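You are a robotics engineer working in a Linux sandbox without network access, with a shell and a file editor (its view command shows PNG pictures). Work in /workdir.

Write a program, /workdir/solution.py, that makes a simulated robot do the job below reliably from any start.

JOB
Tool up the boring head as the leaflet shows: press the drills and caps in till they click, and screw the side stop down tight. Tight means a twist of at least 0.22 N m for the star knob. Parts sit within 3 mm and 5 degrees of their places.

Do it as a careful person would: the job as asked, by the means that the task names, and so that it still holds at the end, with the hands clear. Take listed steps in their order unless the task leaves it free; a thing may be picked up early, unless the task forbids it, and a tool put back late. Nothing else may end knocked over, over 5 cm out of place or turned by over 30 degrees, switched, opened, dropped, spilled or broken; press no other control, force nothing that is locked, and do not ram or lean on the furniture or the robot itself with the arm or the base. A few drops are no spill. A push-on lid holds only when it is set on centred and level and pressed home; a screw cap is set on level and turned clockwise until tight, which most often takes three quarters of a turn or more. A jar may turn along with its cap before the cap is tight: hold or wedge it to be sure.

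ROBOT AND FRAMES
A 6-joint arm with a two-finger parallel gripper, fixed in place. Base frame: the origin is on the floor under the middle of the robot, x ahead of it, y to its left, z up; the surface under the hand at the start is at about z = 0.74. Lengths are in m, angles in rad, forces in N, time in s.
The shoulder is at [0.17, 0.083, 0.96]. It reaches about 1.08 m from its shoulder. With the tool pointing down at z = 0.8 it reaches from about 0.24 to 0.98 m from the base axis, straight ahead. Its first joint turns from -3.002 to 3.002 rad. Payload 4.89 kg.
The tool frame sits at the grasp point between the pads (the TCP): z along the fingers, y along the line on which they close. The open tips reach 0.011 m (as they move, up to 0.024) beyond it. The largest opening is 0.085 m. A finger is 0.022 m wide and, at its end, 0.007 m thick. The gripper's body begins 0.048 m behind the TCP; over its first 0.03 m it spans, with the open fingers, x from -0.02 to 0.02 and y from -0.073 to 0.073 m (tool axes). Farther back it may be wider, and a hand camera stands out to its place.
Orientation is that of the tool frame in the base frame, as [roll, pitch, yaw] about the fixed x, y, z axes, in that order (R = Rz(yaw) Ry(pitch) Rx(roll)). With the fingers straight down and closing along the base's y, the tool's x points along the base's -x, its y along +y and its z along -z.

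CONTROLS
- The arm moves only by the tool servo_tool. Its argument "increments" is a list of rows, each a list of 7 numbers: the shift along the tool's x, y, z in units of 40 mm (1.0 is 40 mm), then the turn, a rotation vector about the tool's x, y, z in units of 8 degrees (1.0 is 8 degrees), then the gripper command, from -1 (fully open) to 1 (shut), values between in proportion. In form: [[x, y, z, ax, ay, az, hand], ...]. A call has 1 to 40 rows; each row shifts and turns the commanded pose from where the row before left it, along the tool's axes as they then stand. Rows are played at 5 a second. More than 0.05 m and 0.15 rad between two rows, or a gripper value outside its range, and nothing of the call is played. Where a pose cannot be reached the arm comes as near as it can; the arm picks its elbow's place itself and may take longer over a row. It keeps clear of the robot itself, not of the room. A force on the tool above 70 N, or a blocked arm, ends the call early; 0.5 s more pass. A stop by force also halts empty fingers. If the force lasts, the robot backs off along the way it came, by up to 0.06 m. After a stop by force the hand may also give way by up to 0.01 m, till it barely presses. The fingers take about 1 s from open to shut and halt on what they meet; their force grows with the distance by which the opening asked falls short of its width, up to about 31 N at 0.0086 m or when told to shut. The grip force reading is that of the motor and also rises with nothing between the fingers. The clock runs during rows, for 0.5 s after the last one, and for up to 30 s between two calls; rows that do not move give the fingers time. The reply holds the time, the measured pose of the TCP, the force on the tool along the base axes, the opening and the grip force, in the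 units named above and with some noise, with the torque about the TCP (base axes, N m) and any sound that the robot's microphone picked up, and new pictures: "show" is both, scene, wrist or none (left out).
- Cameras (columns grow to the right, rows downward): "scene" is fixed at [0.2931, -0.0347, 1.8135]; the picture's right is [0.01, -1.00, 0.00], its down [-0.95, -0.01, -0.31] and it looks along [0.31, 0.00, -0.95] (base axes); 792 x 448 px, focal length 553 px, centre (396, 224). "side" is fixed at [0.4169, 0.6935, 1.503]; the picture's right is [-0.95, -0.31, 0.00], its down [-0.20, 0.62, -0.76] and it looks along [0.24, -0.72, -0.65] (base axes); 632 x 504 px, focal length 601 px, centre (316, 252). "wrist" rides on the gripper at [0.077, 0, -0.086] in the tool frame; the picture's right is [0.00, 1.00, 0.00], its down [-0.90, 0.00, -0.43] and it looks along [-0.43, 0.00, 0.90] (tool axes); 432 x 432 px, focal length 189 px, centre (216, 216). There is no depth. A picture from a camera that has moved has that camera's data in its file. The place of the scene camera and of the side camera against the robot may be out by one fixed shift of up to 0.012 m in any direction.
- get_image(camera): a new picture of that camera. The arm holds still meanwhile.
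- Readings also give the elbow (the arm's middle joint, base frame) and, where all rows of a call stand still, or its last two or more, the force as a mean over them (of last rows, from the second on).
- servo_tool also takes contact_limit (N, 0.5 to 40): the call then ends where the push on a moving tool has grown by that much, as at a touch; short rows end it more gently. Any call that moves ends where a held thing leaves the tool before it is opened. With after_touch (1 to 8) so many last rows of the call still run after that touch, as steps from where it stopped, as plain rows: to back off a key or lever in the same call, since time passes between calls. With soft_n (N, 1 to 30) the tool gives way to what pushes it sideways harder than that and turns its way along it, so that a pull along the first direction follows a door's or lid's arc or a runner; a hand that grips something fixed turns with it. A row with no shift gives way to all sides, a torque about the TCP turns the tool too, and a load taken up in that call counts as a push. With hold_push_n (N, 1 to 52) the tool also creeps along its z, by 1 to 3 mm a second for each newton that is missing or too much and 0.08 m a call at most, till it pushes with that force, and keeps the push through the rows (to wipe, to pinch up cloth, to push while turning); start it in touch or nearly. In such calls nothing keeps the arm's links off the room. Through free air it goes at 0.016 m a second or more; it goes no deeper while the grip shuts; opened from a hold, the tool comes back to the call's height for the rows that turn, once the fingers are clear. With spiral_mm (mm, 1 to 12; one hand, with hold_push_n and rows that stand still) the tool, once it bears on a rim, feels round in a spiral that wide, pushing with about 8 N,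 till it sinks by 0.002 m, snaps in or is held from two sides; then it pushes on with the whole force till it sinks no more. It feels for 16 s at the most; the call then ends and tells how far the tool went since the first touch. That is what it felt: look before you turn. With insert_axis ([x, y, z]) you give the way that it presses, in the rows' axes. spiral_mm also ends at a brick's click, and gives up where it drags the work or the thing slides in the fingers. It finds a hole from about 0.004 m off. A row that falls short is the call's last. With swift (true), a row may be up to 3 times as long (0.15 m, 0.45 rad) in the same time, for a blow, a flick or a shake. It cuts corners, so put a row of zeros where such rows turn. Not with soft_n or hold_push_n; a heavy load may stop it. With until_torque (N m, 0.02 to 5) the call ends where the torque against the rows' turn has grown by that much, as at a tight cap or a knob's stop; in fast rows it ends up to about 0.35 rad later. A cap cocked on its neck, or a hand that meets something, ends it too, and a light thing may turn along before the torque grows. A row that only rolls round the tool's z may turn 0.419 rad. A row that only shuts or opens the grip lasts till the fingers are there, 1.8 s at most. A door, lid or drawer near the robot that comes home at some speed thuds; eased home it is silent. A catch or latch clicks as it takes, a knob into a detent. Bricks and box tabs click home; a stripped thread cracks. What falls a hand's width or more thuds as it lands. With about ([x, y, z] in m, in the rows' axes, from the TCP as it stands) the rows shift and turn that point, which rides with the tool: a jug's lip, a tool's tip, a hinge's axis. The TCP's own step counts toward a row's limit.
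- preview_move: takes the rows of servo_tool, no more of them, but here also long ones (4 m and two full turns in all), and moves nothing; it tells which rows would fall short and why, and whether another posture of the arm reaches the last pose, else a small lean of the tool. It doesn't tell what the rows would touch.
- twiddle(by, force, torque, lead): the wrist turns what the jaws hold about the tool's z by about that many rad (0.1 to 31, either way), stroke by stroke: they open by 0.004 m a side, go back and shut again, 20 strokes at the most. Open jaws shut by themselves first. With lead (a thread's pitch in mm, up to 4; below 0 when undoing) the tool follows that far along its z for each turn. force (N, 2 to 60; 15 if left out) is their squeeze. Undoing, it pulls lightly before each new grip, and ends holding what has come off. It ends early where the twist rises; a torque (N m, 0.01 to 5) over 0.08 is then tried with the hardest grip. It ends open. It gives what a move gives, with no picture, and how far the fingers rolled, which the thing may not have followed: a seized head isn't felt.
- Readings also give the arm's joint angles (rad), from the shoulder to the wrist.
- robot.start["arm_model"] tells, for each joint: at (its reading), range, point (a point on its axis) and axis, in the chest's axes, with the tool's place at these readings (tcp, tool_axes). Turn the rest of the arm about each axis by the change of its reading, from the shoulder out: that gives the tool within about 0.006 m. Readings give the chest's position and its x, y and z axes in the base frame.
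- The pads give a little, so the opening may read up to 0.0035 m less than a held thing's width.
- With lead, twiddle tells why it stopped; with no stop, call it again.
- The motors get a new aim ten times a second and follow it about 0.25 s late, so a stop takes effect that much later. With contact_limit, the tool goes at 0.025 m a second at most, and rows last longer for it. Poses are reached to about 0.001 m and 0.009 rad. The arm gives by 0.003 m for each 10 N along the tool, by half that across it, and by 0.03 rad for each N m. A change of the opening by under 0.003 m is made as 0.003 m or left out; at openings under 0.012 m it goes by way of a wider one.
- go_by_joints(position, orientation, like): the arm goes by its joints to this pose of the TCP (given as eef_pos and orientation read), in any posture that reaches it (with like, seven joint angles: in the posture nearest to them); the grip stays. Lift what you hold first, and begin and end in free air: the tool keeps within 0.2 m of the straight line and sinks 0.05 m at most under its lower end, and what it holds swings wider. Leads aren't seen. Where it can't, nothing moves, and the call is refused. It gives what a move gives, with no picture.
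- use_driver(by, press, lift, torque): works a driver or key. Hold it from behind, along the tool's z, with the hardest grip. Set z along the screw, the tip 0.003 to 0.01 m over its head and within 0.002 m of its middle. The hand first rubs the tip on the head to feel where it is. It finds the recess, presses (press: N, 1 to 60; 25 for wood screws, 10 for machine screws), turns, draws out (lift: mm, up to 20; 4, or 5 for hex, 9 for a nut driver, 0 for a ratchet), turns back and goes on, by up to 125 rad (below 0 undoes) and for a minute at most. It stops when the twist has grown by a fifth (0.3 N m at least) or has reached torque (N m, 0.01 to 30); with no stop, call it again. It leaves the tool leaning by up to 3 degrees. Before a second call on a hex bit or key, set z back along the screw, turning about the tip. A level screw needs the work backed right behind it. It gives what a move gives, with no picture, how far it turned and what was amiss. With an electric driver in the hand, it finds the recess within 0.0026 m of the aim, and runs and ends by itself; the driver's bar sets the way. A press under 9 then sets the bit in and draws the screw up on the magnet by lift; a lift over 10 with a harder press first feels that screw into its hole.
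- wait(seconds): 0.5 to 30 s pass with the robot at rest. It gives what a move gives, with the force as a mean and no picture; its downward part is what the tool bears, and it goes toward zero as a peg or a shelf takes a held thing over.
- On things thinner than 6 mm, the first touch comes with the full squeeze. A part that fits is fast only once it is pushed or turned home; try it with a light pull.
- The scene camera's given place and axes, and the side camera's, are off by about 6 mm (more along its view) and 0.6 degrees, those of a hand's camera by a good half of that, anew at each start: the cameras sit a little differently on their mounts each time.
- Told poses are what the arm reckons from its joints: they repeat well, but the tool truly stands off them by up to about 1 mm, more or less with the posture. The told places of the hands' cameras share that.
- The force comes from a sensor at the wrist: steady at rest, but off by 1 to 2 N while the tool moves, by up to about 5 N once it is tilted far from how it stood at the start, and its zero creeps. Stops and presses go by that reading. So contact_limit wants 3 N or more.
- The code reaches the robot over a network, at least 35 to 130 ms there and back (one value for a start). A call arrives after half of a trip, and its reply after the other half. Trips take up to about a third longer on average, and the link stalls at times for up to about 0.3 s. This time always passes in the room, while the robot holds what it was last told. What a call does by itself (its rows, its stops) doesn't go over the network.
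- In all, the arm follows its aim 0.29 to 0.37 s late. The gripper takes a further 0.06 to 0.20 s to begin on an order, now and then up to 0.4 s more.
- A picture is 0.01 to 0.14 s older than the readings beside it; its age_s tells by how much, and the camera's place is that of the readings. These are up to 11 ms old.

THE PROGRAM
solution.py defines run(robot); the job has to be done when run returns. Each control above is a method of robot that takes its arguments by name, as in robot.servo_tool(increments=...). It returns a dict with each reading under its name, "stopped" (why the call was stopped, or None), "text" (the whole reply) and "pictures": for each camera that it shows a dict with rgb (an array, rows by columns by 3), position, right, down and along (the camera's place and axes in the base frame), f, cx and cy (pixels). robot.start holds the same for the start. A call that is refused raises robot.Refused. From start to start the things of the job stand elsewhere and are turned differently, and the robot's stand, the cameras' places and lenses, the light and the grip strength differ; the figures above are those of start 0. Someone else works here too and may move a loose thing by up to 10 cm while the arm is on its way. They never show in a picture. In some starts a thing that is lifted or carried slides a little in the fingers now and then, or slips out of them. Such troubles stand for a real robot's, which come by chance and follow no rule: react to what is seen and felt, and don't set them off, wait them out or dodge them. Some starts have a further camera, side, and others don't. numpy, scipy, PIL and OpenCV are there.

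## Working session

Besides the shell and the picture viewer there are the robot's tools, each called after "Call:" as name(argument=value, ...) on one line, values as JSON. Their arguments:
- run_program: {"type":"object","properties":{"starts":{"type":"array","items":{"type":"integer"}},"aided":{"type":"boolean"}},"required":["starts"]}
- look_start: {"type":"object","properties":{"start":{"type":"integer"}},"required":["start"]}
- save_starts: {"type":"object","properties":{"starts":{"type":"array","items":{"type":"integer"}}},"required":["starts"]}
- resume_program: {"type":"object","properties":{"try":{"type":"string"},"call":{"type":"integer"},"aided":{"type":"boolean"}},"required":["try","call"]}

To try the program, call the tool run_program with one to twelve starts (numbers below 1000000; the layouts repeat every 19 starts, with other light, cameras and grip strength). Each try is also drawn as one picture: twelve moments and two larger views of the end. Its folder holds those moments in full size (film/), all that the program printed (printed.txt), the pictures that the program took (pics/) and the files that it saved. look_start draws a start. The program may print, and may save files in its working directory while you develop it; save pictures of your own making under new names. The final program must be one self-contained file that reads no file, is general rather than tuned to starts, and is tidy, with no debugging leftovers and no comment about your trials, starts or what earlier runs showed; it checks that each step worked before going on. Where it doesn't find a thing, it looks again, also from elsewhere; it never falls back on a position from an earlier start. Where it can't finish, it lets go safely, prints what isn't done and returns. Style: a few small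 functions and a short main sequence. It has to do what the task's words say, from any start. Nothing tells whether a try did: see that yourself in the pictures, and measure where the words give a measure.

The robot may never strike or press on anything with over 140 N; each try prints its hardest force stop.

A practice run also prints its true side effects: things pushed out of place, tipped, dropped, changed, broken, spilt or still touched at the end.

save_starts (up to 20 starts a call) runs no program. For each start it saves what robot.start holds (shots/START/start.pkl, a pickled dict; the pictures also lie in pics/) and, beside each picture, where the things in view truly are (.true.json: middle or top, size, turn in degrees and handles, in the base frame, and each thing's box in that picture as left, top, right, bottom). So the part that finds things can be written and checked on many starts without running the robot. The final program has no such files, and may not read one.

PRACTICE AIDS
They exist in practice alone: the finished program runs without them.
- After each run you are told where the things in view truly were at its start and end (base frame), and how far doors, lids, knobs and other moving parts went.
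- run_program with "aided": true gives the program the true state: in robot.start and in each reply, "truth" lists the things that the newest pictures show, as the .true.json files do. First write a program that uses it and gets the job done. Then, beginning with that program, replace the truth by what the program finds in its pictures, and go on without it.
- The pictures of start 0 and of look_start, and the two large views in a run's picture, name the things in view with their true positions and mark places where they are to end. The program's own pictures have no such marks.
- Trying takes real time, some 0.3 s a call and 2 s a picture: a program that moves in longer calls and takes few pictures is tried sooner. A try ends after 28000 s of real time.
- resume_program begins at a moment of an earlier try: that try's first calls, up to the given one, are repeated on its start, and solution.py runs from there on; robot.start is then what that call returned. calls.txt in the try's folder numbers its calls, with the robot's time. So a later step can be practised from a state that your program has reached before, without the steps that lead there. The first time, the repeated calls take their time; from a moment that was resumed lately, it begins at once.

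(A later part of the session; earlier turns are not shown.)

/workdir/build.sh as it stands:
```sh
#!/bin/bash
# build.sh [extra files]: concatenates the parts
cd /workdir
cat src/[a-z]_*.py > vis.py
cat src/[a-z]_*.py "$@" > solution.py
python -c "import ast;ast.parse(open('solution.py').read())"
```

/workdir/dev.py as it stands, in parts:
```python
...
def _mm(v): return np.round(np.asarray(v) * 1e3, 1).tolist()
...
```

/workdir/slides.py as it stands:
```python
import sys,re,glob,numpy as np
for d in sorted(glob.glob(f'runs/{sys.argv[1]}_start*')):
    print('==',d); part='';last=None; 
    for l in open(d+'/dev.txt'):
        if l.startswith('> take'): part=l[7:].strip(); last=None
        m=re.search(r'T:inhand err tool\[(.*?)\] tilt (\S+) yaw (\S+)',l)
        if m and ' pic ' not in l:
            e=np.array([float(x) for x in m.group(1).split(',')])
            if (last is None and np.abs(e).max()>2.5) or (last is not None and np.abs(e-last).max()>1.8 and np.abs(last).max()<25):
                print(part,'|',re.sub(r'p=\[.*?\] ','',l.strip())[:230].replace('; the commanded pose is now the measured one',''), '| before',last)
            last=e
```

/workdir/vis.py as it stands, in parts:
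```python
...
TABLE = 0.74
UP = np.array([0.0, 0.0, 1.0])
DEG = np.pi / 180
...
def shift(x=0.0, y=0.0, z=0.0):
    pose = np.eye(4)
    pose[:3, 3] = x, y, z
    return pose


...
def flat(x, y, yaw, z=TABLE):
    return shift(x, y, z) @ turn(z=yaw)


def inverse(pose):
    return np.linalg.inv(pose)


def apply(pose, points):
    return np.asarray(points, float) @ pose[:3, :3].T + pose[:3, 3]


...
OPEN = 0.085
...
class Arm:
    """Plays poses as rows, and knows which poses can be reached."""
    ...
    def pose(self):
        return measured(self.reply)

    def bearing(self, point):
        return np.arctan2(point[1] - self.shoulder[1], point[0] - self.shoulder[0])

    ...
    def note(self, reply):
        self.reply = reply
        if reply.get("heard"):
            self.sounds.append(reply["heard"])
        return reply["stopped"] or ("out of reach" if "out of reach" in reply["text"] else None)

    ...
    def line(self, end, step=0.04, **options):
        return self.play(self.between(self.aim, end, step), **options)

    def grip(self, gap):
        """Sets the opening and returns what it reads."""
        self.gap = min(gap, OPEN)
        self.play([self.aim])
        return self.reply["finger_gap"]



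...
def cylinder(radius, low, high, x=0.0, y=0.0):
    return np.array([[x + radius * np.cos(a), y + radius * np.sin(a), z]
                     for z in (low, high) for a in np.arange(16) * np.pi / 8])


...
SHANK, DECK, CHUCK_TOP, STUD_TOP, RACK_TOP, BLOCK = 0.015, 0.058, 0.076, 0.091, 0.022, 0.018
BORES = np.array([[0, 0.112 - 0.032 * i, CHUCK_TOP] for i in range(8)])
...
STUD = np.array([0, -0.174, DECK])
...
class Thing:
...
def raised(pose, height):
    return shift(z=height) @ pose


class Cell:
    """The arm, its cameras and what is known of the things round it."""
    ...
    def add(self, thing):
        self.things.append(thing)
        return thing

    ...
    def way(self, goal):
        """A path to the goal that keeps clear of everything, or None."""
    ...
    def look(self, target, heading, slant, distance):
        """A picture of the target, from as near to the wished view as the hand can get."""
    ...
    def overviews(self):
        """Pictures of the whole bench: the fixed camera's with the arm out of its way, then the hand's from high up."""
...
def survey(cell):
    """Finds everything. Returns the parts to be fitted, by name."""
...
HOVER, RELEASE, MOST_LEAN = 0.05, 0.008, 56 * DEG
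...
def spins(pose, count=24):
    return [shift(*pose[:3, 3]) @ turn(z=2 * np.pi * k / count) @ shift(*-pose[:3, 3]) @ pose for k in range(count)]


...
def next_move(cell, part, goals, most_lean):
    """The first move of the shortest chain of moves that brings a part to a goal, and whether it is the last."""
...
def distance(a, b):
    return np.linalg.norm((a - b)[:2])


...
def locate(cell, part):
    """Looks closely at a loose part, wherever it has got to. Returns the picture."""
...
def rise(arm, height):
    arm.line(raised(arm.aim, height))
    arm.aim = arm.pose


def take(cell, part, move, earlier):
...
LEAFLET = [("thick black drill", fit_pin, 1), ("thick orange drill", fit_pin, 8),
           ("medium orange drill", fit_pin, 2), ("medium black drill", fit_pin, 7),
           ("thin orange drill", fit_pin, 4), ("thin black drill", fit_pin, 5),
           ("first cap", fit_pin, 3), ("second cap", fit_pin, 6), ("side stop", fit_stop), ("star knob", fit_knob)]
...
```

View /workdir/v/a.png

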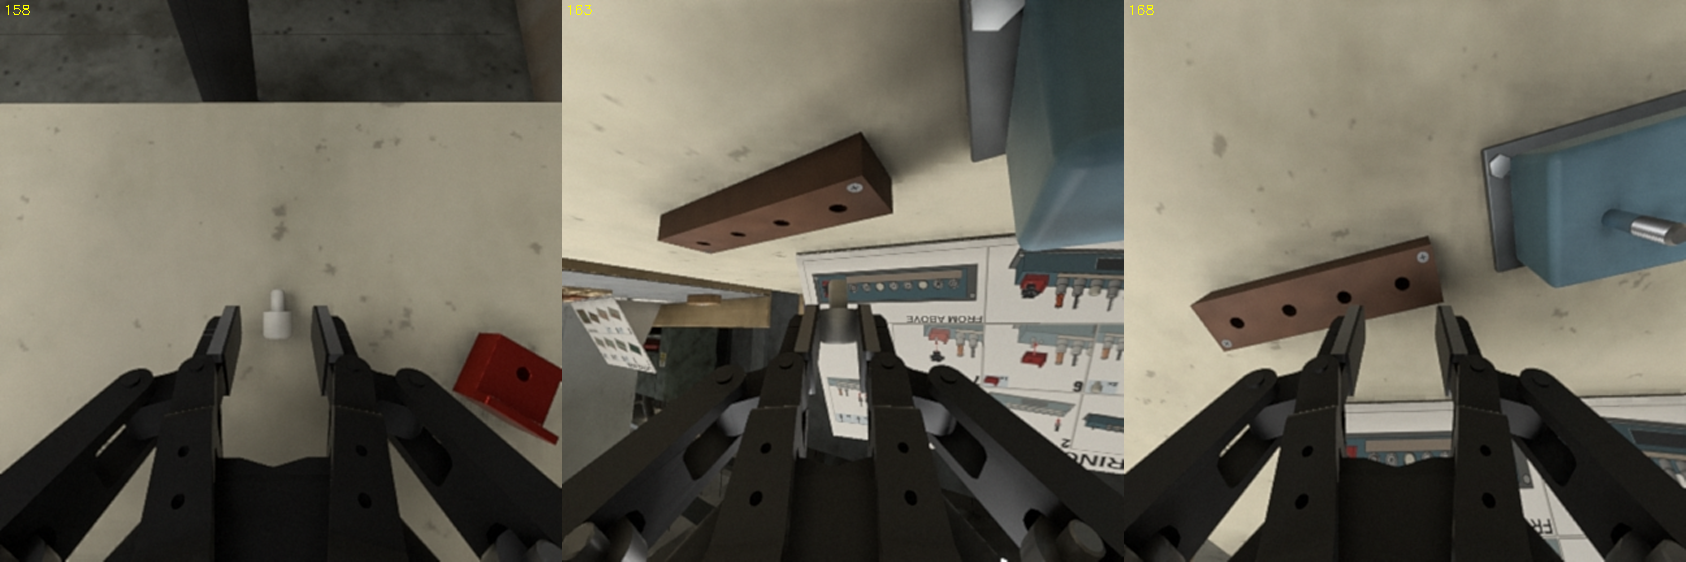

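```bash
cd /workdir && tail -n +163 runs/012_start16/calls.txt | head -5 | cut -c1-200; cat > solution.py <<'E'
import numpy as np
def run(robot):
    def show(r): print(round(r['time'],2), np.round(r['eef_pos'],4), round(r['finger_gap'],4), np.round(r['wrist_force'],1), r.get('heard'), [(np.round(t['centre'],4).tolist(),t['tilt'],t['yaw']) for t in r.get('truth',[]) if 'cap' in t['name']])
    show(robot.start)
    r=robot.get_image(camera='wrist')
    for g in (0.0225,0.0275):
        r=robot.servo_tool(increments=[[0,0,0,0,0,0,1-2*g/0.085]],show='wrist'); show(r)
    r=robot.wait(seconds=1); show(r)
E
```

```text
163 338.8 s get_image
164 341.6 s servo_tool
165 342.7 s servo_tool
166 343.9 s servo_tool
167 346.9 s servo_tool
```

Call:
resume_program(try="012_start16", call=164, aided=true)

```text
start 16: the program ran to its end; ended at 346 s after 4 calls; force stops 0; side effects: none; picture: runs/013_start16/film.png
truly, at the start (base frame, m): side stop middle [0.72, 0.3, 0.754], turned 149.0 degrees; thick black drill middle [0.9, 0.344, 0.786], turned -90.0 degrees; medium orange drill middle [0.9, -0.202, 0.786], turned -90.0 degrees; blanking cap middle [0.97, 0.085, 0.75], turned -123.0 degrees; thin orange drill middle [0.9, 0.302, 0.786], turned -90.0 degrees; thin black drill middle [0.9, -0.286, 0.786], turned -90.0 degrees; blanking cap middle [0.978, 0.004, 0.75], turned -155.0 degrees; medium black drill middle [0.9, 0.428, 0.786], turned -90.0 degrees; thick orange drill middle [0.9, -0.244, 0.786], turned -90.0 degrees; star knob middle [0.65, -0.134, 0.756], turned 113.0 degrees
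truly, at the end (base frame, m): side stop middle [0.72, 0.3, 0.754], turned 149.0 degrees; thick black drill middle [0.875, 0.19, 0.84], turned -90.0 degrees; medium orange drill middle [0.875, 0.158, 0.84], turned -165.0 degrees; blanking cap middle [0.9, -0.201, 0.763], turned 140.0 degrees; thin orange drill middle [0.875, 0.094, 0.84], turned -90.0 degrees; thin black drill middle [0.875, 0.062, 0.84], turned 179.0 degrees; blanking cap middle [0.875, 0.126, 0.817], turned 69.0 degrees; medium black drill middle [0.875, -0.002, 0.84], turned -30.0 degrees; thick orange drill middle [0.875, -0.034, 0.84], turned -150.0 degrees; star knob middle [0.65, -0.134, 0.756], turned 113.0 degrees; leaflet middle [1.154, -0.146, 0.873], turned -103.0 degrees
341.6 [ 0.8839 -0.1921  0.7863] 0.0195 [-0.1  1.7  0.1] None [([0.9, -0.202, 0.768], 0, 139.0), ([0.875, 0.126, 0.817], 0, 69.0)]
342.8 [ 0.8839 -0.1921  0.7863] 0.0225 [0.4 1.2 0. ] None [([0.9, -0.201, 0.763], 0, 140.0), ([0.875, 0.126, 0.817], 0, 69.0)]
344.0 [ 0.8839 -0.1921  0.7863] 0.0272 [ 0.3  1.3 -0.1] None [([0.9, -0.201, 0.763], 0, 140.0), ([0.875, 0.126, 0.817], 0, 69.0)]
345.6 [ 0.8839 -0.1921  0.7863] 0.0272 [0.1 1.1 0.1] None [([0.9, -0.201, 0.763], 0, 140.0), ([0.875, 0.126, 0.817], 0, 69.0)]
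```

```bash
cd /workdir && ./build.sh && cat vis.py > solution.py && cat >> solution.py <<'E'
def run(robot):
    arm=Arm(robot); arm.gap=0; base=arm.pose; rng=np.random.default_rng(1)
    robot.get_image(camera='wrist')
    def cap(): return [(np.round(t['centre'],4).tolist(),t['tilt']) for t in arm.reply.get('truth',[]) if 'cap' in t['name'] and t['centre'][1]<0]
    out=[]
    for i in range(40):
        arm.grip(0.0275); c=cap()
        if not c or abs(c[0][0][2]-0.763)>0.0015: print('ODD',i,c); 
        if not c or c[0][1]>30: break
        arm.line(raised(base,-0.005),contact_limit=8); z=arm.pose[2,3]-base[2,3]
        arm.grip(0)
        arm.line(shift(*rng.normal(0,0.0004,2))@base); out.append((round(z*1e3,1),cap()[0][0][2]))
    print(i,out[:12])
E
```

```text
(no output)
```

Call:
resume_program(try="012_start16", call=164, aided=true)

```text
start 16: the program ran to its end; ended at 535 s after 161 calls; force stops 0; side effects: bh tool3 is still touched; picture: runs/014_start16/film.png
truly, at the start (base frame, m): side stop middle [0.72, 0.3, 0.754], turned 149.0 degrees; thick black drill middle [0.9, 0.344, 0.786], turned -90.0 degrees; medium orange drill middle [0.9, -0.202, 0.786], turned -90.0 degrees; blanking cap middle [0.97, 0.085, 0.75], turned -123.0 degrees; thin orange drill middle [0.9, 0.302, 0.786], turned -90.0 degrees; thin black drill middle [0.9, -0.286, 0.786], turned -90.0 degrees; blanking cap middle [0.978, 0.004, 0.75], turned -155.0 degrees; medium black drill middle [0.9, 0.428, 0.786], turned -90.0 degrees; thick orange drill middle [0.9, -0.244, 0.786], turned -90.0 degrees; star knob middle [0.65, -0.134, 0.756], turned 113.0 degrees
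truly, at the end (base frame, m): side stop middle [0.72, 0.3, 0.754], turned 149.0 degrees; thick black drill middle [0.875, 0.19, 0.84], turned -90.0 degrees; medium orange drill middle [0.875, 0.158, 0.84], turned -165.0 degrees; blanking cap middle [0.9, -0.202, 0.764], turned 141.0 degrees; thin orange drill middle [0.875, 0.094, 0.84], turned -90.0 degrees; thin black drill middle [0.875, 0.062, 0.84], turned 179.0 degrees; blanking cap middle [0.875, 0.126, 0.817], turned 69.0 degrees; medium black drill middle [0.875, -0.002, 0.84], turned -30.0 degrees; thick orange drill middle [0.875, -0.034, 0.84], turned -150.0 degrees; star knob middle [0.65, -0.134, 0.756], turned 113.0 degrees; leaflet middle [1.154, -0.146, 0.873], turned -103.0 degrees
39 [(np.float64(-1.6), 0.764), (np.float64(-1.6), 0.764), (np.float64(-1.7), 0.764), (np.float64(-1.5), 0.764), (np.float64(-1.7), 0.764), (np.float64(-1.5), 0.764), (np.float64(-1.7), 0.764), (np.float64(-1.4), 0.764), (np.float64(-1.6), 0.764), (np.float64(-1.7), 0.764), (np.float64(-1.4), 0.764), (np.float64(-1.5), 0.764)]
```

```bash
cd /workdir && cat vis.py > solution.py && cat >> solution.py <<'E'
def run(robot):
    arm=Arm(robot); arm.gap=0; base=arm.pose; rng=np.random.default_rng(1)
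    robot.get_image(camera='wrist')
    def cap(): return [(np.round(t['centre'],4).tolist(),t['tilt']) for t in arm.reply.get('truth',[]) if 'cap' in t['name'] and t['centre'][1]<0]
    out=[]
    for i in range(60):
        arm.grip(0.0275); c=cap()
        if not c or abs(c[0][0][2]-0.763)>0.0015: print('ODD',i,c); 
        if not c or c[0][1]>30: break
        arm.line(raised(base,-0.001))
        arm.grip(0)
        arm.line(shift(*rng.normal(0,0.0004,2),0.004)@base); out.append(cap()[0][0][2])
    print(i,out[:12])
E
```

```text
(no output)
```

Call:
resume_program(try="012_start16", call=164, aided=true)

```text
start 16: the program ran to its end; ended at 352 s after 10 calls; force stops 0; side effects: none; picture: runs/015_start16/film.png
truly, at the start (base frame, m): side stop middle [0.72, 0.3, 0.754], turned 149.0 degrees; thick black drill middle [0.9, 0.344, 0.786], turned -90.0 degrees; medium orange drill middle [0.9, -0.202, 0.786], turned -90.0 degrees; blanking cap middle [0.97, 0.085, 0.75], turned -123.0 degrees; thin orange drill middle [0.9, 0.302, 0.786], turned -90.0 degrees; thin black drill middle [0.9, -0.286, 0.786], turned -90.0 degrees; blanking cap middle [0.978, 0.004, 0.75], turned -155.0 degrees; medium black drill middle [0.9, 0.428, 0.786], turned -90.0 degrees; thick orange drill middle [0.9, -0.244, 0.786], turned -90.0 degrees; star knob middle [0.65, -0.134, 0.756], turned 113.0 degrees
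truly, at the end (base frame, m): side stop middle [0.72, 0.3, 0.754], turned 149.0 degrees; thick black drill middle [0.875, 0.19, 0.84], turned -90.0 degrees; medium orange drill middle [0.875, 0.158, 0.84], turned -165.0 degrees; blanking cap middle [0.809, -0.147, 0.75], turned -108.0 degrees; thin orange drill middle [0.875, 0.094, 0.84], turned -90.0 degrees; thin black drill middle [0.875, 0.062, 0.84], turned 179.0 degrees; blanking cap middle [0.875, 0.126, 0.817], turned 69.0 degrees; medium black drill middle [0.875, -0.002, 0.84], turned -30.0 degrees; thick orange drill middle [0.875, -0.034, 0.84], turned -150.0 degrees; star knob middle [0.65, -0.134, 0.756], turned 113.0 degrees; leaflet middle [1.154, -0.146, 0.873], turned -103.0 degrees
ODD 2 [([0.812, -0.151, 0.75], 71)]
2 [0.768, 0.768]
```

```bash
cd /workdir
cat > exp_drop.py <<'E'
def run(robot):
    cell = Cell(robot); arm = cell.arm
    parts = survey(cell)
    rng = np.random.default_rng(int(cell.head.pose[0, 3] * 1e6))
    H = cell.head.pose
    jobs = [("star knob", spins(H @ shift(*STUD[:2], STUD_TOP))), ("side stop", [H @ shift(*STUD)])]
    jobs += [(n, spins(H @ shift(*BORES[c - 1] - SHANK * UP))) for n, _, c in LEAFLET[:8]]
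    for name, goals in jobs:
        part = parts[name]
        try:
            earlier = locate(cell, part)
            move, last = next_move(cell, part, goals, MOST_LEAN)
            globals()["still_there"] = lambda *a: True
            take(cell, part, move, earlier)
            path = cell.way(raised(move.goal @ move.grip, HOVER))
            k = rng.integers(2, len(path) + 1)
            rows = []
            for i, pose in enumerate(path[:k + 2]):
                step, arm.aim = inverse(arm.aim) @ pose, pose
                rows.append(np.r_[step[:3, 3] / 0.04, Rotation.from_matrix(step[:3, :3]).as_rotvec() / (8 * DEG), 1 if i < k - 1 else 1 - 2 * (move.width + 0.01) / OPEN].tolist())
            arm.note(robot.servo_tool(increments=rows[-40:])); arm.gap = move.width + 0.01
            arm.aim = arm.pose; cell.held = None; part.pose = None
            rise(arm, 0.08); robot.wait(seconds=2)
            here = arm.pose[:3, 3] * [1, 1, 0] + (TABLE + 0.14) * UP
            cell.look(here, arm.bearing(here), 0, 0.13)
            T = [t for t in robot.get_image(camera="scene")["truth"] + arm.reply["truth"] if t["name"] == name or name[-3:] == "cap" == t["name"][-3:]]
            t = min(T, key=lambda t: distance(np.array(t["centre"]), here))
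            print("DROP", name, k, len(path), _mm(apply(inverse(H), here)[:2]), "->", _mm(apply(inverse(H), t["centre"])), t["tilt"], t["yaw"])
            c = np.array(t["centre"])
            cell.look(c, arm.bearing(c), 0, 0.17)
            if "drill" not in name: cell.look(c, arm.bearing(c) + 1, 0.6, 0.17)
            cell.add(Thing("junk", [cylinder(0.04, 0, max(0.03, c[2] - TABLE + (0.04 if t["tilt"] < 60 else 0.01)))], None, flat(*c[:2], 0)))
        except (Trouble, ValueError, TypeError) as e:
            print("X", name, e); cell.held = None; arm.aim = arm.pose; arm.grip(0.06); rise(arm, 0.08)
    for p in cell.overviews(): pass
E
./build.sh exp_drop.py dev.py
```

```text
(no output)
```

Call:
run_program(starts=[0,2,4,5,7,8,10,12,13,14,15,17], aided=true)

```text
start 0: the program ran to its end; ended at 277 s after 160 calls; force stops 1, the hardest at 70 N; side effects: none; picture: runs/016_start0/film.png
truly, at the start (base frame, m): side stop middle [0.539, -0.009, 0.754], turned -24.0 degrees; thick black drill middle [0.75, 0.244, 0.786], turned -90.0 degrees; medium orange drill middle [0.75, -0.302, 0.786], turned -90.0 degrees; blanking cap middle [0.764, 0.153, 0.75], turned 39.0 degrees; thin orange drill middle [0.75, 0.202, 0.786], turned -90.0 degrees; thin black drill middle [0.75, -0.386, 0.786], turned -90.0 degrees; blanking cap middle [0.611, -0.071, 0.75], turned 56.0 degrees; medium black drill middle [0.75, 0.328, 0.786], turned -90.0 degrees; thick orange drill middle [0.75, -0.344, 0.786], turned -90.0 degrees; star knob middle [0.574, -0.139, 0.756], turned 132.0 degrees
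truly, at the end (base frame, m): side stop middle [0.471, -0.012, 0.754], turned -16.0 degrees; thick black drill middle [0.878, 0.038, 0.749], turned 156.0 degrees; medium orange drill middle [0.72, 0.03, 0.822], turned 74.0 degrees; blanking cap middle [0.764, 0.153, 0.75], turned 39.0 degrees; thin orange drill middle [0.75, 0.202, 0.786], turned -91.0 degrees; thin black drill middle [0.659, -0.065, 0.75], turned 18.0 degrees; blanking cap middle [0.544, 0.11, 0.75], turned 63.0 degrees; medium black drill middle [0.732, 0.244, 0.772], turned -64.0 degrees; thick orange drill middle [0.484, -0.05, 0.749], turned 130.0 degrees; star knob middle [0.541, -0.21, 0.756], turned 138.0 degrees
DROP star knob 3 19 [-111.1, -134.0] -> [-183.9, -187.7, 15.5] 180 138.0
DROP side stop 4 18 [-205.4, -29.7] -> [-252.2, 10.5, 13.5] 0 -16.0
DROP thick black drill 8 12 [-34.0, 103.4] -> [153.9, 59.1, 8.5] 93 156.0
DROP thick orange drill 8 13 [-67.6, -97.8] -> [-68.6, -83.1, 8.5] 93 -178.0
DROP medium orange drill 10 13 [-0.3, 79.9] -> [-4.1, 51.7, 81.5] 108 74.0
DROP medium black drill 4 17 [18.8, 232.6] -> [8.6, 265.6, 31.5] 90 -64.0
< next_move TROUBLE there is no way to grip the thin orange drill
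X thin orange drill there is no way to grip the thin orange drill
DROP thin black drill 15 22 [-69.0, -32.8] -> [-65.4, -43.1, 9.5] 90 18.0
< next_move TROUBLE there is no way to grip the first cap
X first cap there is no way to grip the first cap
DROP second cap 10 19 [-198.8, 168.2] -> [-179.8, 132.3, 9.5] 90 63.0

start 2: the program ran to its end; ended at 307 s after 172 calls; force stops 0; side effects: none; picture: runs/016_start2/film.png
truly, at the start (base frame, m): side stop middle [0.646, 0.045, 0.754], turned -37.0 degrees; thick black drill middle [0.9, 0.294, 0.786], turned -90.0 degrees; medium orange drill middle [0.9, -0.252, 0.786], turned -90.0 degrees; blanking cap middle [0.783, 0.297, 0.75], turned 87.0 degrees; thin orange drill middle [0.9, 0.252, 0.786], turned -90.0 degrees; thin black drill middle [0.9, -0.336, 0.786], turned -90.0 degrees; blanking cap middle [0.819, -0.5, 0.75], turned -3.0 degrees; medium black drill middle [0.9, 0.378, 0.786], turned -90.0 degrees; thick orange drill middle [0.9, -0.294, 0.786], turned -90.0 degrees; star knob middle [0.99, -0.286, 0.756], turned 169.0 degrees
truly, at the end (base frame, m): side stop middle [0.583, 0.032, 0.754], turned -42.0 degrees; thick black drill middle [0.83, 0.257, 0.779], turned -93.0 degrees; medium orange drill middle [1.066, 0.106, 0.75], turned -78.0 degrees; blanking cap middle [0.635, 0.196, 0.75], turned 56.0 degrees; thin orange drill middle [0.962, 0.119, 0.75], turned -140.0 degrees; thin black drill middle [0.821, -0.084, 0.75], turned 179.0 degrees; blanking cap middle [0.904, -0.529, 0.75], turned 63.0 degrees; medium black drill middle [0.899, 0.352, 0.801], turned -77.0 degrees; thick orange drill middle [0.816, -0.244, 0.749], turned -146.0 degrees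; star knob middle [1.036, -0.222, 0.756], turned 54.0 degrees
DROP star knob 4 19 [74.9, -265.2] -> [162.0, -249.9, 15.3] 180 54.0
DROP side stop 4 16 [-223.6, -43.5] -> [-291.2, 3.8, 13.3] 0 -42.0
DROP thick black drill 6 31 [-46.1, 212.4] -> [-44.4, 229.0, 38.3] 0 -93.0
DROP thick orange drill 2 13 [-44.3, -266.8] -> [-58.0, -272.0, 8.3] 93 -146.0
DROP medium orange drill 12 16 [0.2, 80.2] -> [191.7, 78.2, 9.3] 90 -78.0
DROP medium black drill 5 24 [18.1, 264.1] -> [24.5, 324.0, 60.3] 0 -77.0
DROP thin orange drill 14 15 [0.9, 16.1] -> [87.7, 91.1, 9.3] 90 -140.0
DROP thin black drill 7 16 [-59.9, -124.2] -> [-53.1, -112.0, 9.3] 90 179.0
DROP first cap 7 22 [-202.5, 193.0] -> [-239.4, 167.8, 9.3] 90 56.0
< take TROUBLE the fingers missed the second cap
X second cap the fingers missed the second cap

start 4: the program ran to its end; ended at 315 s after 180 calls; force stops 0; side effects: none; picture: runs/016_start4/film.png
truly, at the start (base frame, m): side stop middle [0.868, -0.005, 0.754], turned -17.0 degrees; thick black drill middle [0.8, 0.294, 0.786], turned -90.0 degrees; medium orange drill middle [0.8, -0.252, 0.786], turned -90.0 degrees; blanking cap middle [0.884, 0.231, 0.75], turned -141.0 degrees; thin orange drill middle [0.8, 0.252, 0.786], turned -90.0 degrees; thin black drill middle [0.8, -0.336, 0.786], turned -90.0 degrees; blanking cap middle [0.675, -0.175, 0.75], turned 55.0 degrees; medium black drill middle [0.8, 0.378, 0.786], turned -90.0 degrees; thick orange drill middle [0.8, -0.294, 0.786], turned -90.0 degrees; star knob middle [0.892, -0.205, 0.756], turned 93.0 degrees
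truly, at the end (base frame, m): side stop middle [0.872, -0.08, 0.754], turned -26.0 degrees; thick black drill middle [0.694, 0.102, 0.749], turned -14.0 degrees; medium orange drill middle [0.798, -0.232, 0.801], turned -57.0 degrees; blanking cap middle [0.449, -0.04, 0.75], turned -91.0 degrees; thin orange drill middle [0.96, 0.045, 0.75], turned -172.0 degrees; thin black drill middle [0.567, -0.406, 0.75], turned -139.0 degrees; blanking cap middle [0.706, -0.045, 0.756], turned 120.0 degrees; medium black drill middle [0.72, -0.13, 0.75], turned -171.0 degrees; thick orange drill middle [0.861, -0.298, 0.749], turned 58.0 degrees; star knob middle [0.751, -0.287, 0.758], turned 52.0 degrees
DROP star knob 3 6 [-1.5, -174.8] -> [-20.4, -321.4, 15.2] 69 58.0
DROP side stop 5 16 [61.5, -77.0] -> [87.7, -48.5, 13.2] 0 -27.0
DROP thick black drill 7 12 [-69.0, 98.8] -> [-81.3, 73.6, 8.2] 93 -14.0
DROP thick orange drill 20 28 [4.9, -134.4] -> [85.6, -326.5, 8.2] 93 58.0
DROP medium orange drill 4 33 [22.6, -242.5] -> [22.6, -260.4, 60.2] 0 -57.0
DROP medium black drill 14 18 [-35.7, -76.9] -> [-55.4, -158.4, 9.2] 90 -171.0
DROP thin orange drill 7 9 [-0.2, 15.8] -> [184.7, 16.5, 9.2] 90 -172.0
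DROP thin black drill 2 16 [-42.2, -300.2] -> [-208.4, -434.4, 9.2] 90 -139.0
DROP first cap 18 18 [-192.3, -69.4] -> [-326.3, -68.4, 9.2] 90 -91.0
DROP second cap 15 19 [-10.7, -44.7] -> [-69.3, -73.4, 15.2] 180 120.0

start 5: the program ran to its end; ended at 326 s after 184 calls; force stops 0; side effects: none; picture: runs/016_start5/film.png
truly, at the start (base frame, m): side stop middle [0.676, -0.017, 0.754], turned -79.0 degrees; thick black drill middle [0.8, 0.294, 0.786], turned -90.0 degrees; medium orange drill middle [0.8, -0.252, 0.786], turned -90.0 degrees; blanking cap middle [0.694, 0.277, 0.75], turned 128.0 degrees; thin orange drill middle [0.8, 0.252, 0.786], turned -90.0 degrees; thin black drill middle [0.8, -0.336, 0.786], turned -90.0 degrees; blanking cap middle [0.67, -0.339, 0.75], turned -178.0 degrees; medium black drill middle [0.8, 0.378, 0.786], turned -90.0 degrees; thick orange drill middle [0.8, -0.294, 0.786], turned -90.0 degrees; star knob middle [0.627, -0.253, 0.756], turned -158.0 degrees
truly, at the end (base frame, m): side stop middle [0.775, -0.139, 0.812], turned -91.0 degrees; thick black drill middle [0.673, 0.151, 0.749], turned -115.0 degrees; medium orange drill middle [0.895, -0.105, 0.75], turned 12.0 degrees; blanking cap middle [0.588, 0.238, 0.75], turned 111.0 degrees; thin orange drill middle [0.608, 0.041, 0.75], turned 121.0 degrees; thin black drill middle [0.828, -0.019, 0.75], turned 11.0 degrees; blanking cap middle [0.713, -0.14, 0.75], turned -152.0 degrees; medium black drill middle [0.734, 0.265, 0.75], turned -3.0 degrees; thick orange drill middle [0.498, -0.363, 0.749], turned -28.0 degrees; star knob middle [0.516, -0.106, 0.754], turned 120.0 degrees
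DROP star knob 12 19 [-33.0, -197.8] -> [-258.9, -134.8, 13.2] 69 120.0
DROP side stop 12 12 [0.0, -165.5] -> [0.2, -167.2, 71.2] 0 -91.0
DROP thick black drill 10 12 [0.3, 111.1] -> [-102.5, 122.6, 8.2] 93 -115.0
DROP thick orange drill 6 15 [13.7, -216.4] -> [-276.2, -391.9, 8.2] 93 -28.0
DROP medium orange drill 8 17 [11.5, -64.0] -> [120.1, -132.9, 9.2] 90 12.0
DROP medium black drill 5 18 [-48.5, 174.9] -> [-41.8, 236.7, 9.2] 90 -3.0
DROP thin orange drill 8 9 [0.2, 15.7] -> [-167.2, 12.4, 9.2] 90 121.0
DROP thin black drill 11 16 [1.3, -16.1] -> [52.9, -47.0, 9.2] 90 11.0
DROP first cap 19 25 [-37.4, -3.2] -> [-61.8, -168.3, 9.2] 90 -152.0
DROP second cap 7 14 [-175.7, 215.0] -> [-187.7, 209.3, 9.2] 90 111.0

start 7: the program ran to its end; ended at 317 s after 182 calls; force stops 0; side effects: none; picture: runs/016_start7/film.png
truly, at the start (base frame, m): side stop middle [0.743, 0.364, 0.754], turned -179.0 degrees; thick black drill middle [0.9, 0.394, 0.786], turned -90.0 degrees; medium orange drill middle [0.9, -0.152, 0.786], turned -90.0 degrees; blanking cap middle [0.784, 0.033, 0.75], turned -160.0 degrees; thin orange drill middle [0.9, 0.352, 0.786], turned -90.0 degrees; thin black drill middle [0.9, -0.236, 0.786], turned -90.0 degrees; blanking cap middle [0.771, -0.04, 0.75], turned -113.0 degrees; medium black drill middle [0.9, 0.478, 0.786], turned -90.0 degrees; thick orange drill middle [0.9, -0.194, 0.786], turned -90.0 degrees; star knob middle [0.995, 0.054, 0.756], turned 13.0 degrees
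truly, at the end (base frame, m): side stop middle [0.764, 0.286, 0.754], turned 180.0 degrees; thick black drill middle [0.795, 0.313, 0.749], turned 177.0 degrees; medium orange drill middle [1.042, 0.24, 0.75], turned 48.0 degrees; blanking cap middle [0.74, 0.096, 0.75], turned -111.0 degrees; thin orange drill middle [0.821, 0.296, 0.754], turned 98.0 degrees; thin black drill middle [0.781, -0.04, 0.75], turned 120.0 degrees; blanking cap middle [0.802, 0.093, 0.75], turned -10.0 degrees; medium black drill middle [0.822, 0.4, 0.75], turned -28.0 degrees; thick orange drill middle [0.759, 0.074, 0.749], turned -23.0 degrees; star knob middle [1.027, -0.138, 0.756], turned 1.0 degrees
DROP star knob 4 6 [-2.1, -171.4] -> [152.0, -265.3, 15.4] 180 1.0
DROP side stop 5 18 [-87.6, 101.5] -> [-106.9, 159.8, 13.4] 0 -170.0
DROP thick black drill 19 32 [-58.7, 133.0] -> [-62.9, 189.7, 8.4] 93 20.0
DROP thick orange drill 12 17 [-70.2, -114.0] -> [-109.9, -56.2, 8.4] 93 -24.0
DROP medium orange drill 7 18 [12.1, -99.6] -> [167.1, 112.7, 9.4] 90 48.0
DROP medium black drill 4 30 [-43.3, 261.1] -> [-52.9, 272.7, 9.4] 90 -28.0
DROP thin orange drill 7 20 [12.7, 139.6] -> [-53.9, 168.7, 13.4] 80 98.0
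DROP thin black drill 14 22 [-66.6, -68.8] -> [-54.0, -77.3, 9.4] 90 172.0
DROP first cap 9 18 [-46.0, -40.4] -> [-72.9, -34.3, 9.4] 90 -10.0
DROP second cap 8 14 [-172.0, -192.8] -> [-134.9, -31.2, 9.4] 90 -111.0

start 8: the program ran to its end; ended at 302 s after 158 calls; force stops 0; side effects: none; picture: runs/016_start8/film.png
truly, at the start (base frame, m): side stop middle [0.667, 0.27, 0.754], turned 78.0 degrees; thick black drill middle [0.8, 0.344, 0.786], turned -90.0 degrees; medium orange drill middle [0.8, -0.202, 0.786], turned -90.0 degrees; blanking cap middle [0.7, 0.104, 0.75], turned -8.0 degrees; thin orange drill middle [0.8, 0.302, 0.786], turned -90.0 degrees; thin black drill middle [0.8, -0.286, 0.786], turned -90.0 degrees; blanking cap middle [0.694, -0.163, 0.75], turned 119.0 degrees; medium black drill middle [0.8, 0.428, 0.786], turned -90.0 degrees; thick orange drill middle [0.8, -0.244, 0.786], turned -90.0 degrees; star knob middle [0.843, -0.024, 0.756], turned 17.0 degrees
truly, at the end (base frame, m): side stop middle [0.691, 0.005, 0.754], turned -47.0 degrees; thick black drill middle [0.737, 0.37, 0.749], turned 159.0 degrees; medium orange drill middle [0.805, -0.17, 0.764], turned -134.0 degrees; blanking cap middle [0.619, 0.102, 0.75], turned 94.0 degrees; thin orange drill middle [0.768, 0.108, 0.845], turned -62.0 degrees; thin black drill middle [0.8, -0.286, 0.786], turned -90.0 degrees; blanking cap middle [0.694, -0.163, 0.75], turned 119.0 degrees; medium black drill middle [0.978, 0.136, 0.75], turned -177.0 degrees; thick orange drill middle [0.732, -0.217, 0.779], turned -76.0 degrees; star knob middle [0.856, -0.038, 0.756], turned -80.0 degrees
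DROP star knob 6 15 [35.1, -138.0] -> [81.8, -115.0, 14.7] 90 -80.0
DROP side stop 23 30 [-15.2, -113.4] -> [-83.3, -72.3, 12.7] 0 -47.0
DROP thick black drill 4 12 [-55.7, 151.2] -> [-38.0, 292.8, 7.7] 93 159.0
DROP thick orange drill 4 13 [-55.1, -204.6] -> [-41.8, -294.2, 37.7] 0 -76.0
DROP medium orange drill 5 14 [15.0, -135.2] -> [31.1, -247.1, 22.7] 73 -134.0
DROP medium black drill 10 15 [4.2, -1.7] -> [203.5, 59.3, 8.7] 90 -177.0
DROP thin orange drill 8 9 [-0.0, 15.9] -> [-6.5, 30.8, 103.7] 33 -62.0
< next_move TROUBLE there is no way to grip the thin black drill
X thin black drill there is no way to grip the thin black drill
< next_move TROUBLE there is no way to grip the first cap
X first cap there is no way to grip the first cap
DROP second cap 4 23 [-145.5, 0.3] -> [-155.5, 24.5, 8.7] 90 94.0

start 10: the program ran to its end; ended at 324 s after 170 calls; force stops 0; side effects: bh tool7 on the floor; picture: runs/016_start10/film.png
truly, at the start (base frame, m): side stop middle [0.801, 0.415, 0.754], turned -15.0 degrees; thick black drill middle [0.8, 0.244, 0.786], turned -90.0 degrees; medium orange drill middle [0.8, -0.302, 0.786], turned -90.0 degrees; blanking cap middle [0.878, -0.066, 0.75], turned -153.0 degrees; thin orange drill middle [0.8, 0.202, 0.786], turned -90.0 degrees; thin black drill middle [0.8, -0.386, 0.786], turned -90.0 degrees; blanking cap middle [0.604, -0.148, 0.75], turned 138.0 degrees; medium black drill middle [0.8, 0.328, 0.786], turned -90.0 degrees; thick orange drill middle [0.8, -0.344, 0.786], turned -90.0 degrees; star knob middle [0.824, -0.533, 0.756], turned -20.0 degrees
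truly, at the end (base frame, m): side stop middle [0.752, 0.178, 0.76], turned 61.0 degrees; thick black drill middle [0.843, 0.233, 0.749], turned -24.0 degrees; medium orange drill middle [0.831, 0.055, 0.75], turned -5.0 degrees; blanking cap middle [0.834, -0.04, 0.75], turned 136.0 degrees; thin orange drill middle [0.673, -0.107, 0.753], turned 60.0 degrees; thin black drill middle [0.763, -0.301, 0.75], turned 6.0 degrees; blanking cap middle [0.601, -0.15, 0.75], turned -151.0 degrees; medium black drill middle [0.246, 0.261, 0.01], turned 97.0 degrees; thick orange drill middle [0.636, -0.135, 0.749], turned 0.0 degrees; star knob middle [0.627, -0.268, 0.756], turned -75.0 degrees
DROP star knob 14 24 [-54.0, -227.4] -> [-149.2, -245.5, 14.0] 180 -75.0
DROP side stop 11 20 [10.3, 59.4] -> [-24.6, 201.3, 18.0] 144 60.0
DROP thick black drill 25 28 [0.4, 111.7] -> [67.5, 255.2, 7.0] 93 -24.0
DROP thick orange drill 7 13 [-67.3, -99.2] -> [-73.0, -111.6, 7.0] 93 111.0
DROP medium orange drill 11 14 [-2.4, 79.5] -> [55.2, 77.2, 8.0] 90 -5.0
DROP medium black drill 9 31 [-47.9, 191.0] -> [-529.5, 284.0, -732.0] 90 97.0
X medium black drill there is no room to look from
DROP thin orange drill 25 25 [1.4, 19.0] -> [-103.0, -85.6, 11.0] 81 61.0
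DROP thin black drill 3 16 [-44.7, -261.3] -> [-13.3, -278.7, 8.0] 90 6.0
< take TROUBLE the fingers met something beside the first cap
X first cap the fingers met something beside the first cap
DROP second cap 5 16 [-24.2, 9.1] -> [58.1, -17.8, 8.0] 90 136.0

start 12: the program ran to its end; ended at 335 s after 185 calls; force stops 0; side effects: none; picture: runs/016_start12/film.png
truly, at the start (base frame, m): side stop middle [0.614, 0.448, 0.754], turned 95.0 degrees; thick black drill middle [0.85, 0.394, 0.786], turned -90.0 degrees; medium orange drill middle [0.85, -0.152, 0.786], turned -90.0 degrees; blanking cap middle [0.935, 0.38, 0.75], turned 42.0 degrees; thin orange drill middle [0.85, 0.352, 0.786], turned -90.0 degrees; thin black drill middle [0.85, -0.236, 0.786], turned -90.0 degrees; blanking cap middle [0.741, 0.021, 0.75], turned 127.0 degrees; medium black drill middle [0.85, 0.478, 0.786], turned -90.0 degrees; thick orange drill middle [0.85, -0.194, 0.786], turned -90.0 degrees; star knob middle [0.716, 0.125, 0.756], turned 172.0 degrees
truly, at the end (base frame, m): side stop middle [0.734, 0.167, 0.754], turned -4.0 degrees; thick black drill middle [0.773, 0.121, 0.749], turned 3.0 degrees; medium orange drill middle [0.699, 0.259, 0.75], turned 35.0 degrees; blanking cap middle [0.941, 0.166, 0.75], turned -163.0 degrees; thin orange drill middle [0.898, 0.313, 0.75], turned 142.0 degrees; thin black drill middle [0.739, 0.064, 0.749], turned 117.0 degrees; blanking cap middle [0.588, -0.164, 0.75], turned 50.0 degrees; medium black drill middle [0.772, 0.184, 0.751], turned 24.0 degrees; thick orange drill middle [0.763, -0.137, 0.749], turned 64.0 degrees; star knob middle [0.714, 0.075, 0.756], turned 138.0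 degrees; leaflet middle [1.018, -0.18, 0.873], turned -96.0 degrees
DROP star knob 3 7 [-19.9, -146.7] -> [-105.0, -61.1, 14.4] 90 137.0
DROP side stop 18 31 [-70.0, -5.0] -> [-88.9, 39.8, 12.4] 0 -5.0
DROP thick black drill 9 12 [-0.3, 111.6] -> [-58.9, -8.2, 7.4] 93 0.0
DROP thick orange drill 2 13 [-45.8, -273.2] -> [-62.2, -265.2, 7.4] 93 64.0
DROP medium orange drill 14 14 [0.9, 79.2] -> [-125.8, 130.9, 8.4] 90 35.0
DROP medium black drill 9 18 [-61.4, 24.9] -> [-52.9, 55.8, 9.4] 87 24.0
DROP thin orange drill 4 9 [8.0, 85.6] -> [76.2, 182.7, 8.4] 90 141.0
DROP thin black drill 9 16 [-64.6, -61.6] -> [-86.0, -64.2, 7.4] 90 117.0
DROP first cap 4 23 [-244.5, -223.3] -> [-237.2, -292.0, 8.4] 90 50.0
DROP second cap 9 35 [68.9, 155.1] -> [116.1, 37.6, 8.4] 90 -163.0

start 13: the program ran to its end; ended at 320 s after 170 calls; force stops 0; side effects: none; picture: runs/016_start13/film.png
truly, at the start (base frame, m): side stop middle [0.584, 0.459, 0.754], turned -117.0 degrees; thick black drill middle [0.8, 0.394, 0.786], turned -90.0 degrees; medium orange drill middle [0.8, -0.152, 0.786], turned -90.0 degrees; blanking cap middle [0.874, 0.137, 0.75], turned 13.0 degrees; thin orange drill middle [0.8, 0.352, 0.786], turned -90.0 degrees; thin black drill middle [0.8, -0.236, 0.786], turned -90.0 degrees; blanking cap middle [0.865, 0.051, 0.75], turned -121.0 degrees; medium black drill middle [0.8, 0.478, 0.786], turned -90.0 degrees; thick orange drill middle [0.8, -0.194, 0.786], turned -90.0 degrees; star knob middle [0.717, 0.018, 0.756], turned 167.0 degrees
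truly, at the end (base frame, m): side stop middle [0.678, 0.211, 0.754], turned -99.0 degrees; thick black drill middle [0.651, -0.062, 0.749], turned -43.0 degrees; medium orange drill middle [0.773, 0.326, 0.749], turned -140.0 degrees; blanking cap middle [0.928, 0.206, 0.75], turned -69.0 degrees; thin orange drill middle [0.8, 0.352, 0.786], turned -106.0 degrees; thin black drill middle [0.663, 0.051, 0.753], turned 168.0 degrees; blanking cap middle [0.63, 0.338, 0.75], turned -90.0 degrees; medium black drill middle [0.643, 0.029, 0.749], turned 90.0 degrees; thick orange drill middle [0.7, -0.156, 0.749], turned -130.0 degrees; star knob middle [0.674, -0.069, 0.756], turned -23.0 degrees
DROP star knob 4 6 [1.5, -172.7] -> [-135.9, -137.0, 15.1] 90 2.0
DROP side stop 8 15 [-54.8, -24.8] -> [-95.1, 82.0, 13.1] 0 -98.0
DROP thick black drill 10 12 [0.5, 111.7] -> [-124.9, -190.0, 8.1] 93 -43.0
DROP thick orange drill 2 17 [-44.8, -285.8] -> [-75.8, -284.0, 8.1] 93 -130.0
DROP medium orange drill 15 18 [-0.7, 80.6] -> [-3.1, 198.0, 8.1] 90 -140.0
DROP medium black drill 18 18 [-2.0, -79.6] -> [-129.0, -68.0, 9.1] 90 -96.0
< next_move TROUBLE there is no way to grip the thin orange drill
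X thin orange drill there is no way to grip the thin orange drill
DROP thin black drill 19 22 [-0.1, -16.0] -> [-113.0, -77.0, 12.1] 82 168.0
DROP first cap 15 18 [-192.5, 209.5] -> [-146.1, 209.9, 9.1] 90 -90.0
DROP second cap 6 24 [6.0, 27.7] -> [151.9, 78.1, 9.1] 90 -69.0

start 14: the program ran to its end; ended at 318 s after 170 calls; force stops 0; side effects: none; picture: runs/016_start14/film.png
truly, at the start (base frame, m): side stop middle [0.834, 0.135, 0.754], turned 170.0 degrees; thick black drill middle [0.75, 0.394, 0.786], turned -90.0 degrees; medium orange drill middle [0.75, -0.152, 0.786], turned -90.0 degrees; blanking cap middle [0.855, 0.365, 0.75], turned -39.0 degrees; thin orange drill middle [0.75, 0.352, 0.786], turned -90.0 degrees; thin black drill middle [0.75, -0.236, 0.786], turned -90.0 degrees; blanking cap middle [0.826, -0.186, 0.75], turned -14.0 degrees; medium black drill middle [0.75, 0.478, 0.786], turned -90.0 degrees; thick orange drill middle [0.75, -0.194, 0.786], turned -90.0 degrees; star knob middle [0.669, 0.142, 0.756], turned 47.0 degrees
truly, at the end (base frame, m): side stop middle [0.731, -0.019, 0.825], turned -87.0 degrees; thick black drill middle [0.623, 0.221, 0.749], turned -89.0 degrees; medium orange drill middle [0.691, -0.15, 0.75], turned -23.0 degrees; blanking cap middle [0.886, 0.111, 0.75], turned 65.0 degrees; thin orange drill middle [0.879, 0.25, 0.75], turned -162.0 degrees; thin black drill middle [0.643, 0.103, 0.75], turned -79.0 degrees; blanking cap middle [0.577, -0.061, 0.75], turned -161.0 degrees; medium black drill middle [0.824, 0.043, 0.75], turned 17.0 degrees; thick orange drill middle [0.75, -0.194, 0.786], turned -90.0 degrees; star knob middle [0.5, 0.134, 0.756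], turned 37.0 degrees
DROP star knob 10 20 [-23.1, -95.4] -> [-226.1, 5.9, 15.5] 180 37.0
DROP side stop 18 19 [-0.5, -166.5] -> [4.8, -147.2, 84.5] 45 -87.0
DROP thick black drill 10 12 [0.5, 111.5] -> [-103.1, 92.9, 8.5] 93 -89.0
< next_move TROUBLE there is no way to grip the thick orange drill
X thick orange drill there is no way to grip the thick orange drill
DROP medium orange drill 6 17 [14.7, -136.5] -> [-35.3, -278.2, 9.5] 90 -23.0
DROP medium black drill 18 18 [-1.3, -79.5] -> [97.8, -85.3, 9.5] 90 17.0
DROP thin orange drill 8 9 [-0.7, 15.6] -> [153.0, 121.7, 9.5] 90 -162.0
DROP thin black drill 14 16 [-1.5, -16.3] -> [-83.1, -25.2, 9.5] 90 -79.0
DROP first cap 15 18 [-5.4, 32.6] -> [159.9, -17.3, 9.5] 90 65.0
DROP second cap 12 18 [-199.6, -201.5] -> [-149.2, -189.1, 9.5] 90 -161.0

start 15: the program ran to its end; ended at 277 s after 158 calls; force stops 0; side effects: bh tool4 on the floor; picture: runs/016_start15/film.png
truly, at the start (base frame, m): side stop middle [0.419, 0.804, 0.754], turned -4.0 degrees; thick black drill middle [0.429, 0.632, 0.786], turned -45.0 degrees; medium orange drill middle [0.815, 0.246, 0.786], turned -45.0 degrees; blanking cap middle [0.562, 0.641, 0.75], turned 43.0 degrees; thin orange drill middle [0.458, 0.602, 0.786], turned -45.0 degrees; thin black drill middle [0.874, 0.187, 0.786], turned -45.0 degrees; blanking cap middle [0.628, 0.263, 0.75], turned 12.0 degrees; medium black drill middle [0.369, 0.692, 0.786], turned -45.0 degrees; thick orange drill middle [0.844, 0.216, 0.786], turned -45.0 degrees; star knob middle [0.584, 0.354, 0.756], turned 96.0 degrees
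truly, at the end (base frame, m): side stop middle [0.576, 0.566, 0.762], turned -101.0 degrees; thick black drill middle [0.474, 0.452, 0.779], turned -70.0 degrees; medium orange drill middle [0.814, 0.246, 0.786], turned -91.0 degrees; blanking cap middle [0.546, 0.767, 0.75], turned -93.0 degrees; thin orange drill middle [0.043, 1.045, 0.01], turned -157.0 degrees; thin black drill middle [0.874, 0.187, 0.786], turned -33.0 degrees; blanking cap middle [0.628, 0.263, 0.75], turned 12.0 degrees; medium black drill middle [0.375, 0.615, 0.75], turned -103.0 degrees; thick orange drill middle [0.657, 0.282, 0.749], turned -129.0 degrees; star knob middle [0.554, 0.339, 0.757], turned -170.0 degrees; leaflet middle [0.887, 0.389, 0.873], turned -48.0 degrees
DROP star knob 2 9 [-41.9, -83.4] -> [-93.0, -30.8, 15.1] 90 -170.0
DROP side stop 10 18 [46.1, 20.5] -> [80.4, 116.8, 20.1] 90 -93.0
DROP thick black drill 8 11 [0.5, 112.3] -> [-69.6, 105.6, 37.1] 0 -70.0
DROP thick orange drill 6 13 [-62.3, -125.4] -> [-60.6, -144.0, 7.1] 93 -129.0
DROP medium orange drill 2 14 [23.5, -243.9] -> [24.9, -280.5, 44.1] 0 -91.0
DROP medium black drill 5 15 [16.2, 193.5] -> [-24.1, 290.9, 8.1] 90 -103.0
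DROP thin orange drill 6 9 [0.2, 15.3] -> [45.7, 829.6, -731.9] 90 -157.0
X thin orange drill there is no room to look from
DROP thin black drill 2 13 [23.4, -325.2] -> [25.5, -364.7, 44.1] 0 -33.0
< next_move TROUBLE there is no way to grip the first cap
X first cap there is no way to grip the first cap
< next_move TROUBLE there is no way to grip the second cap
X second cap there is no way to grip the second cap

start 17: the program ran to its end; ended at 342 s after 171 calls; force stops 0; side effects: bh tool7 on the floor; picture: runs/016_start17/film.png
truly, at the start (base frame, m): side stop middle [0.739, 0.398, 0.754], turned 125.0 degrees; thick black drill middle [0.9, 0.344, 0.786], turned -90.0 degrees; medium orange drill middle [0.9, -0.202, 0.786], turned -90.0 degrees; blanking cap middle [0.967, 0.245, 0.75], turned -169.0 degrees; thin orange drill middle [0.9, 0.302, 0.786], turned -90.0 degrees; thin black drill middle [0.9, -0.286, 0.786], turned -90.0 degrees; blanking cap middle [0.77, -0.249, 0.75], turned -98.0 degrees; medium black drill middle [0.9, 0.428, 0.786], turned -90.0 degrees; thick orange drill middle [0.9, -0.244, 0.786], turned -90.0 degrees; star knob middle [0.97, -0.352, 0.756], turned -56.0 degrees
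truly, at the end (base frame, m): side stop middle [0.753, 0.314, 0.754], turned 178.0 degrees; thick black drill middle [0.748, 0.18, 0.749], turned 117.0 degrees; medium orange drill middle [1.062, 0.05, 0.75], turned -17.0 degrees; blanking cap middle [0.559, -0.138, 0.75], turned -131.0 degrees; thin orange drill middle [0.903, 0.321, 0.772], turned -15.0 degrees; thin black drill middle [0.831, -0.215, 0.75], turned -179.0 degrees; blanking cap middle [0.739, -0.205, 0.75], turned 111.0 degrees; medium black drill middle [0.235, -0.236, 0.01], turned -160.0 degrees; thick orange drill middle [0.804, 0.013, 0.749], turned -177.0 degrees; star knob middle [0.968, -0.461, 0.757], turned 16.0 degrees
< take TROUBLE the fingers missed the star knob
X star knob the fingers missed the star knob
DROP side stop 8 26 [-89.1, 150.6] -> [-122.5, 236.5, 13.4] 0 178.0
DROP thick black drill 21 32 [-63.6, 127.7] -> [-127.6, 102.5, 8.4] 93 117.0
DROP thick orange drill 12 17 [-69.6, -108.7] -> [-71.8, -64.5, 8.4] 93 -177.0
DROP medium orange drill 8 16 [11.1, -69.4] -> [186.3, -27.8, 9.4] 90 -17.0
DROP medium black drill 15 27 [-59.8, 41.3] -> [-641.0, -313.1, -730.6] 90 -160.0
X medium black drill there is no room to look from
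DROP thin orange drill 3 23 [22.4, 192.7] -> [27.5, 243.4, 31.4] 89 -15.0
DROP thin black drill 3 22 [-44.8, -298.6] -> [-44.9, -292.6, 9.4] 90 -179.0
DROP first cap 18 20 [-199.8, -212.4] -> [-316.9, -215.3, 9.4] 90 -131.0
DROP second cap 3 14 [-142.0, -253.8] -> [-136.9, -282.5, 9.4] 90 111.0
```

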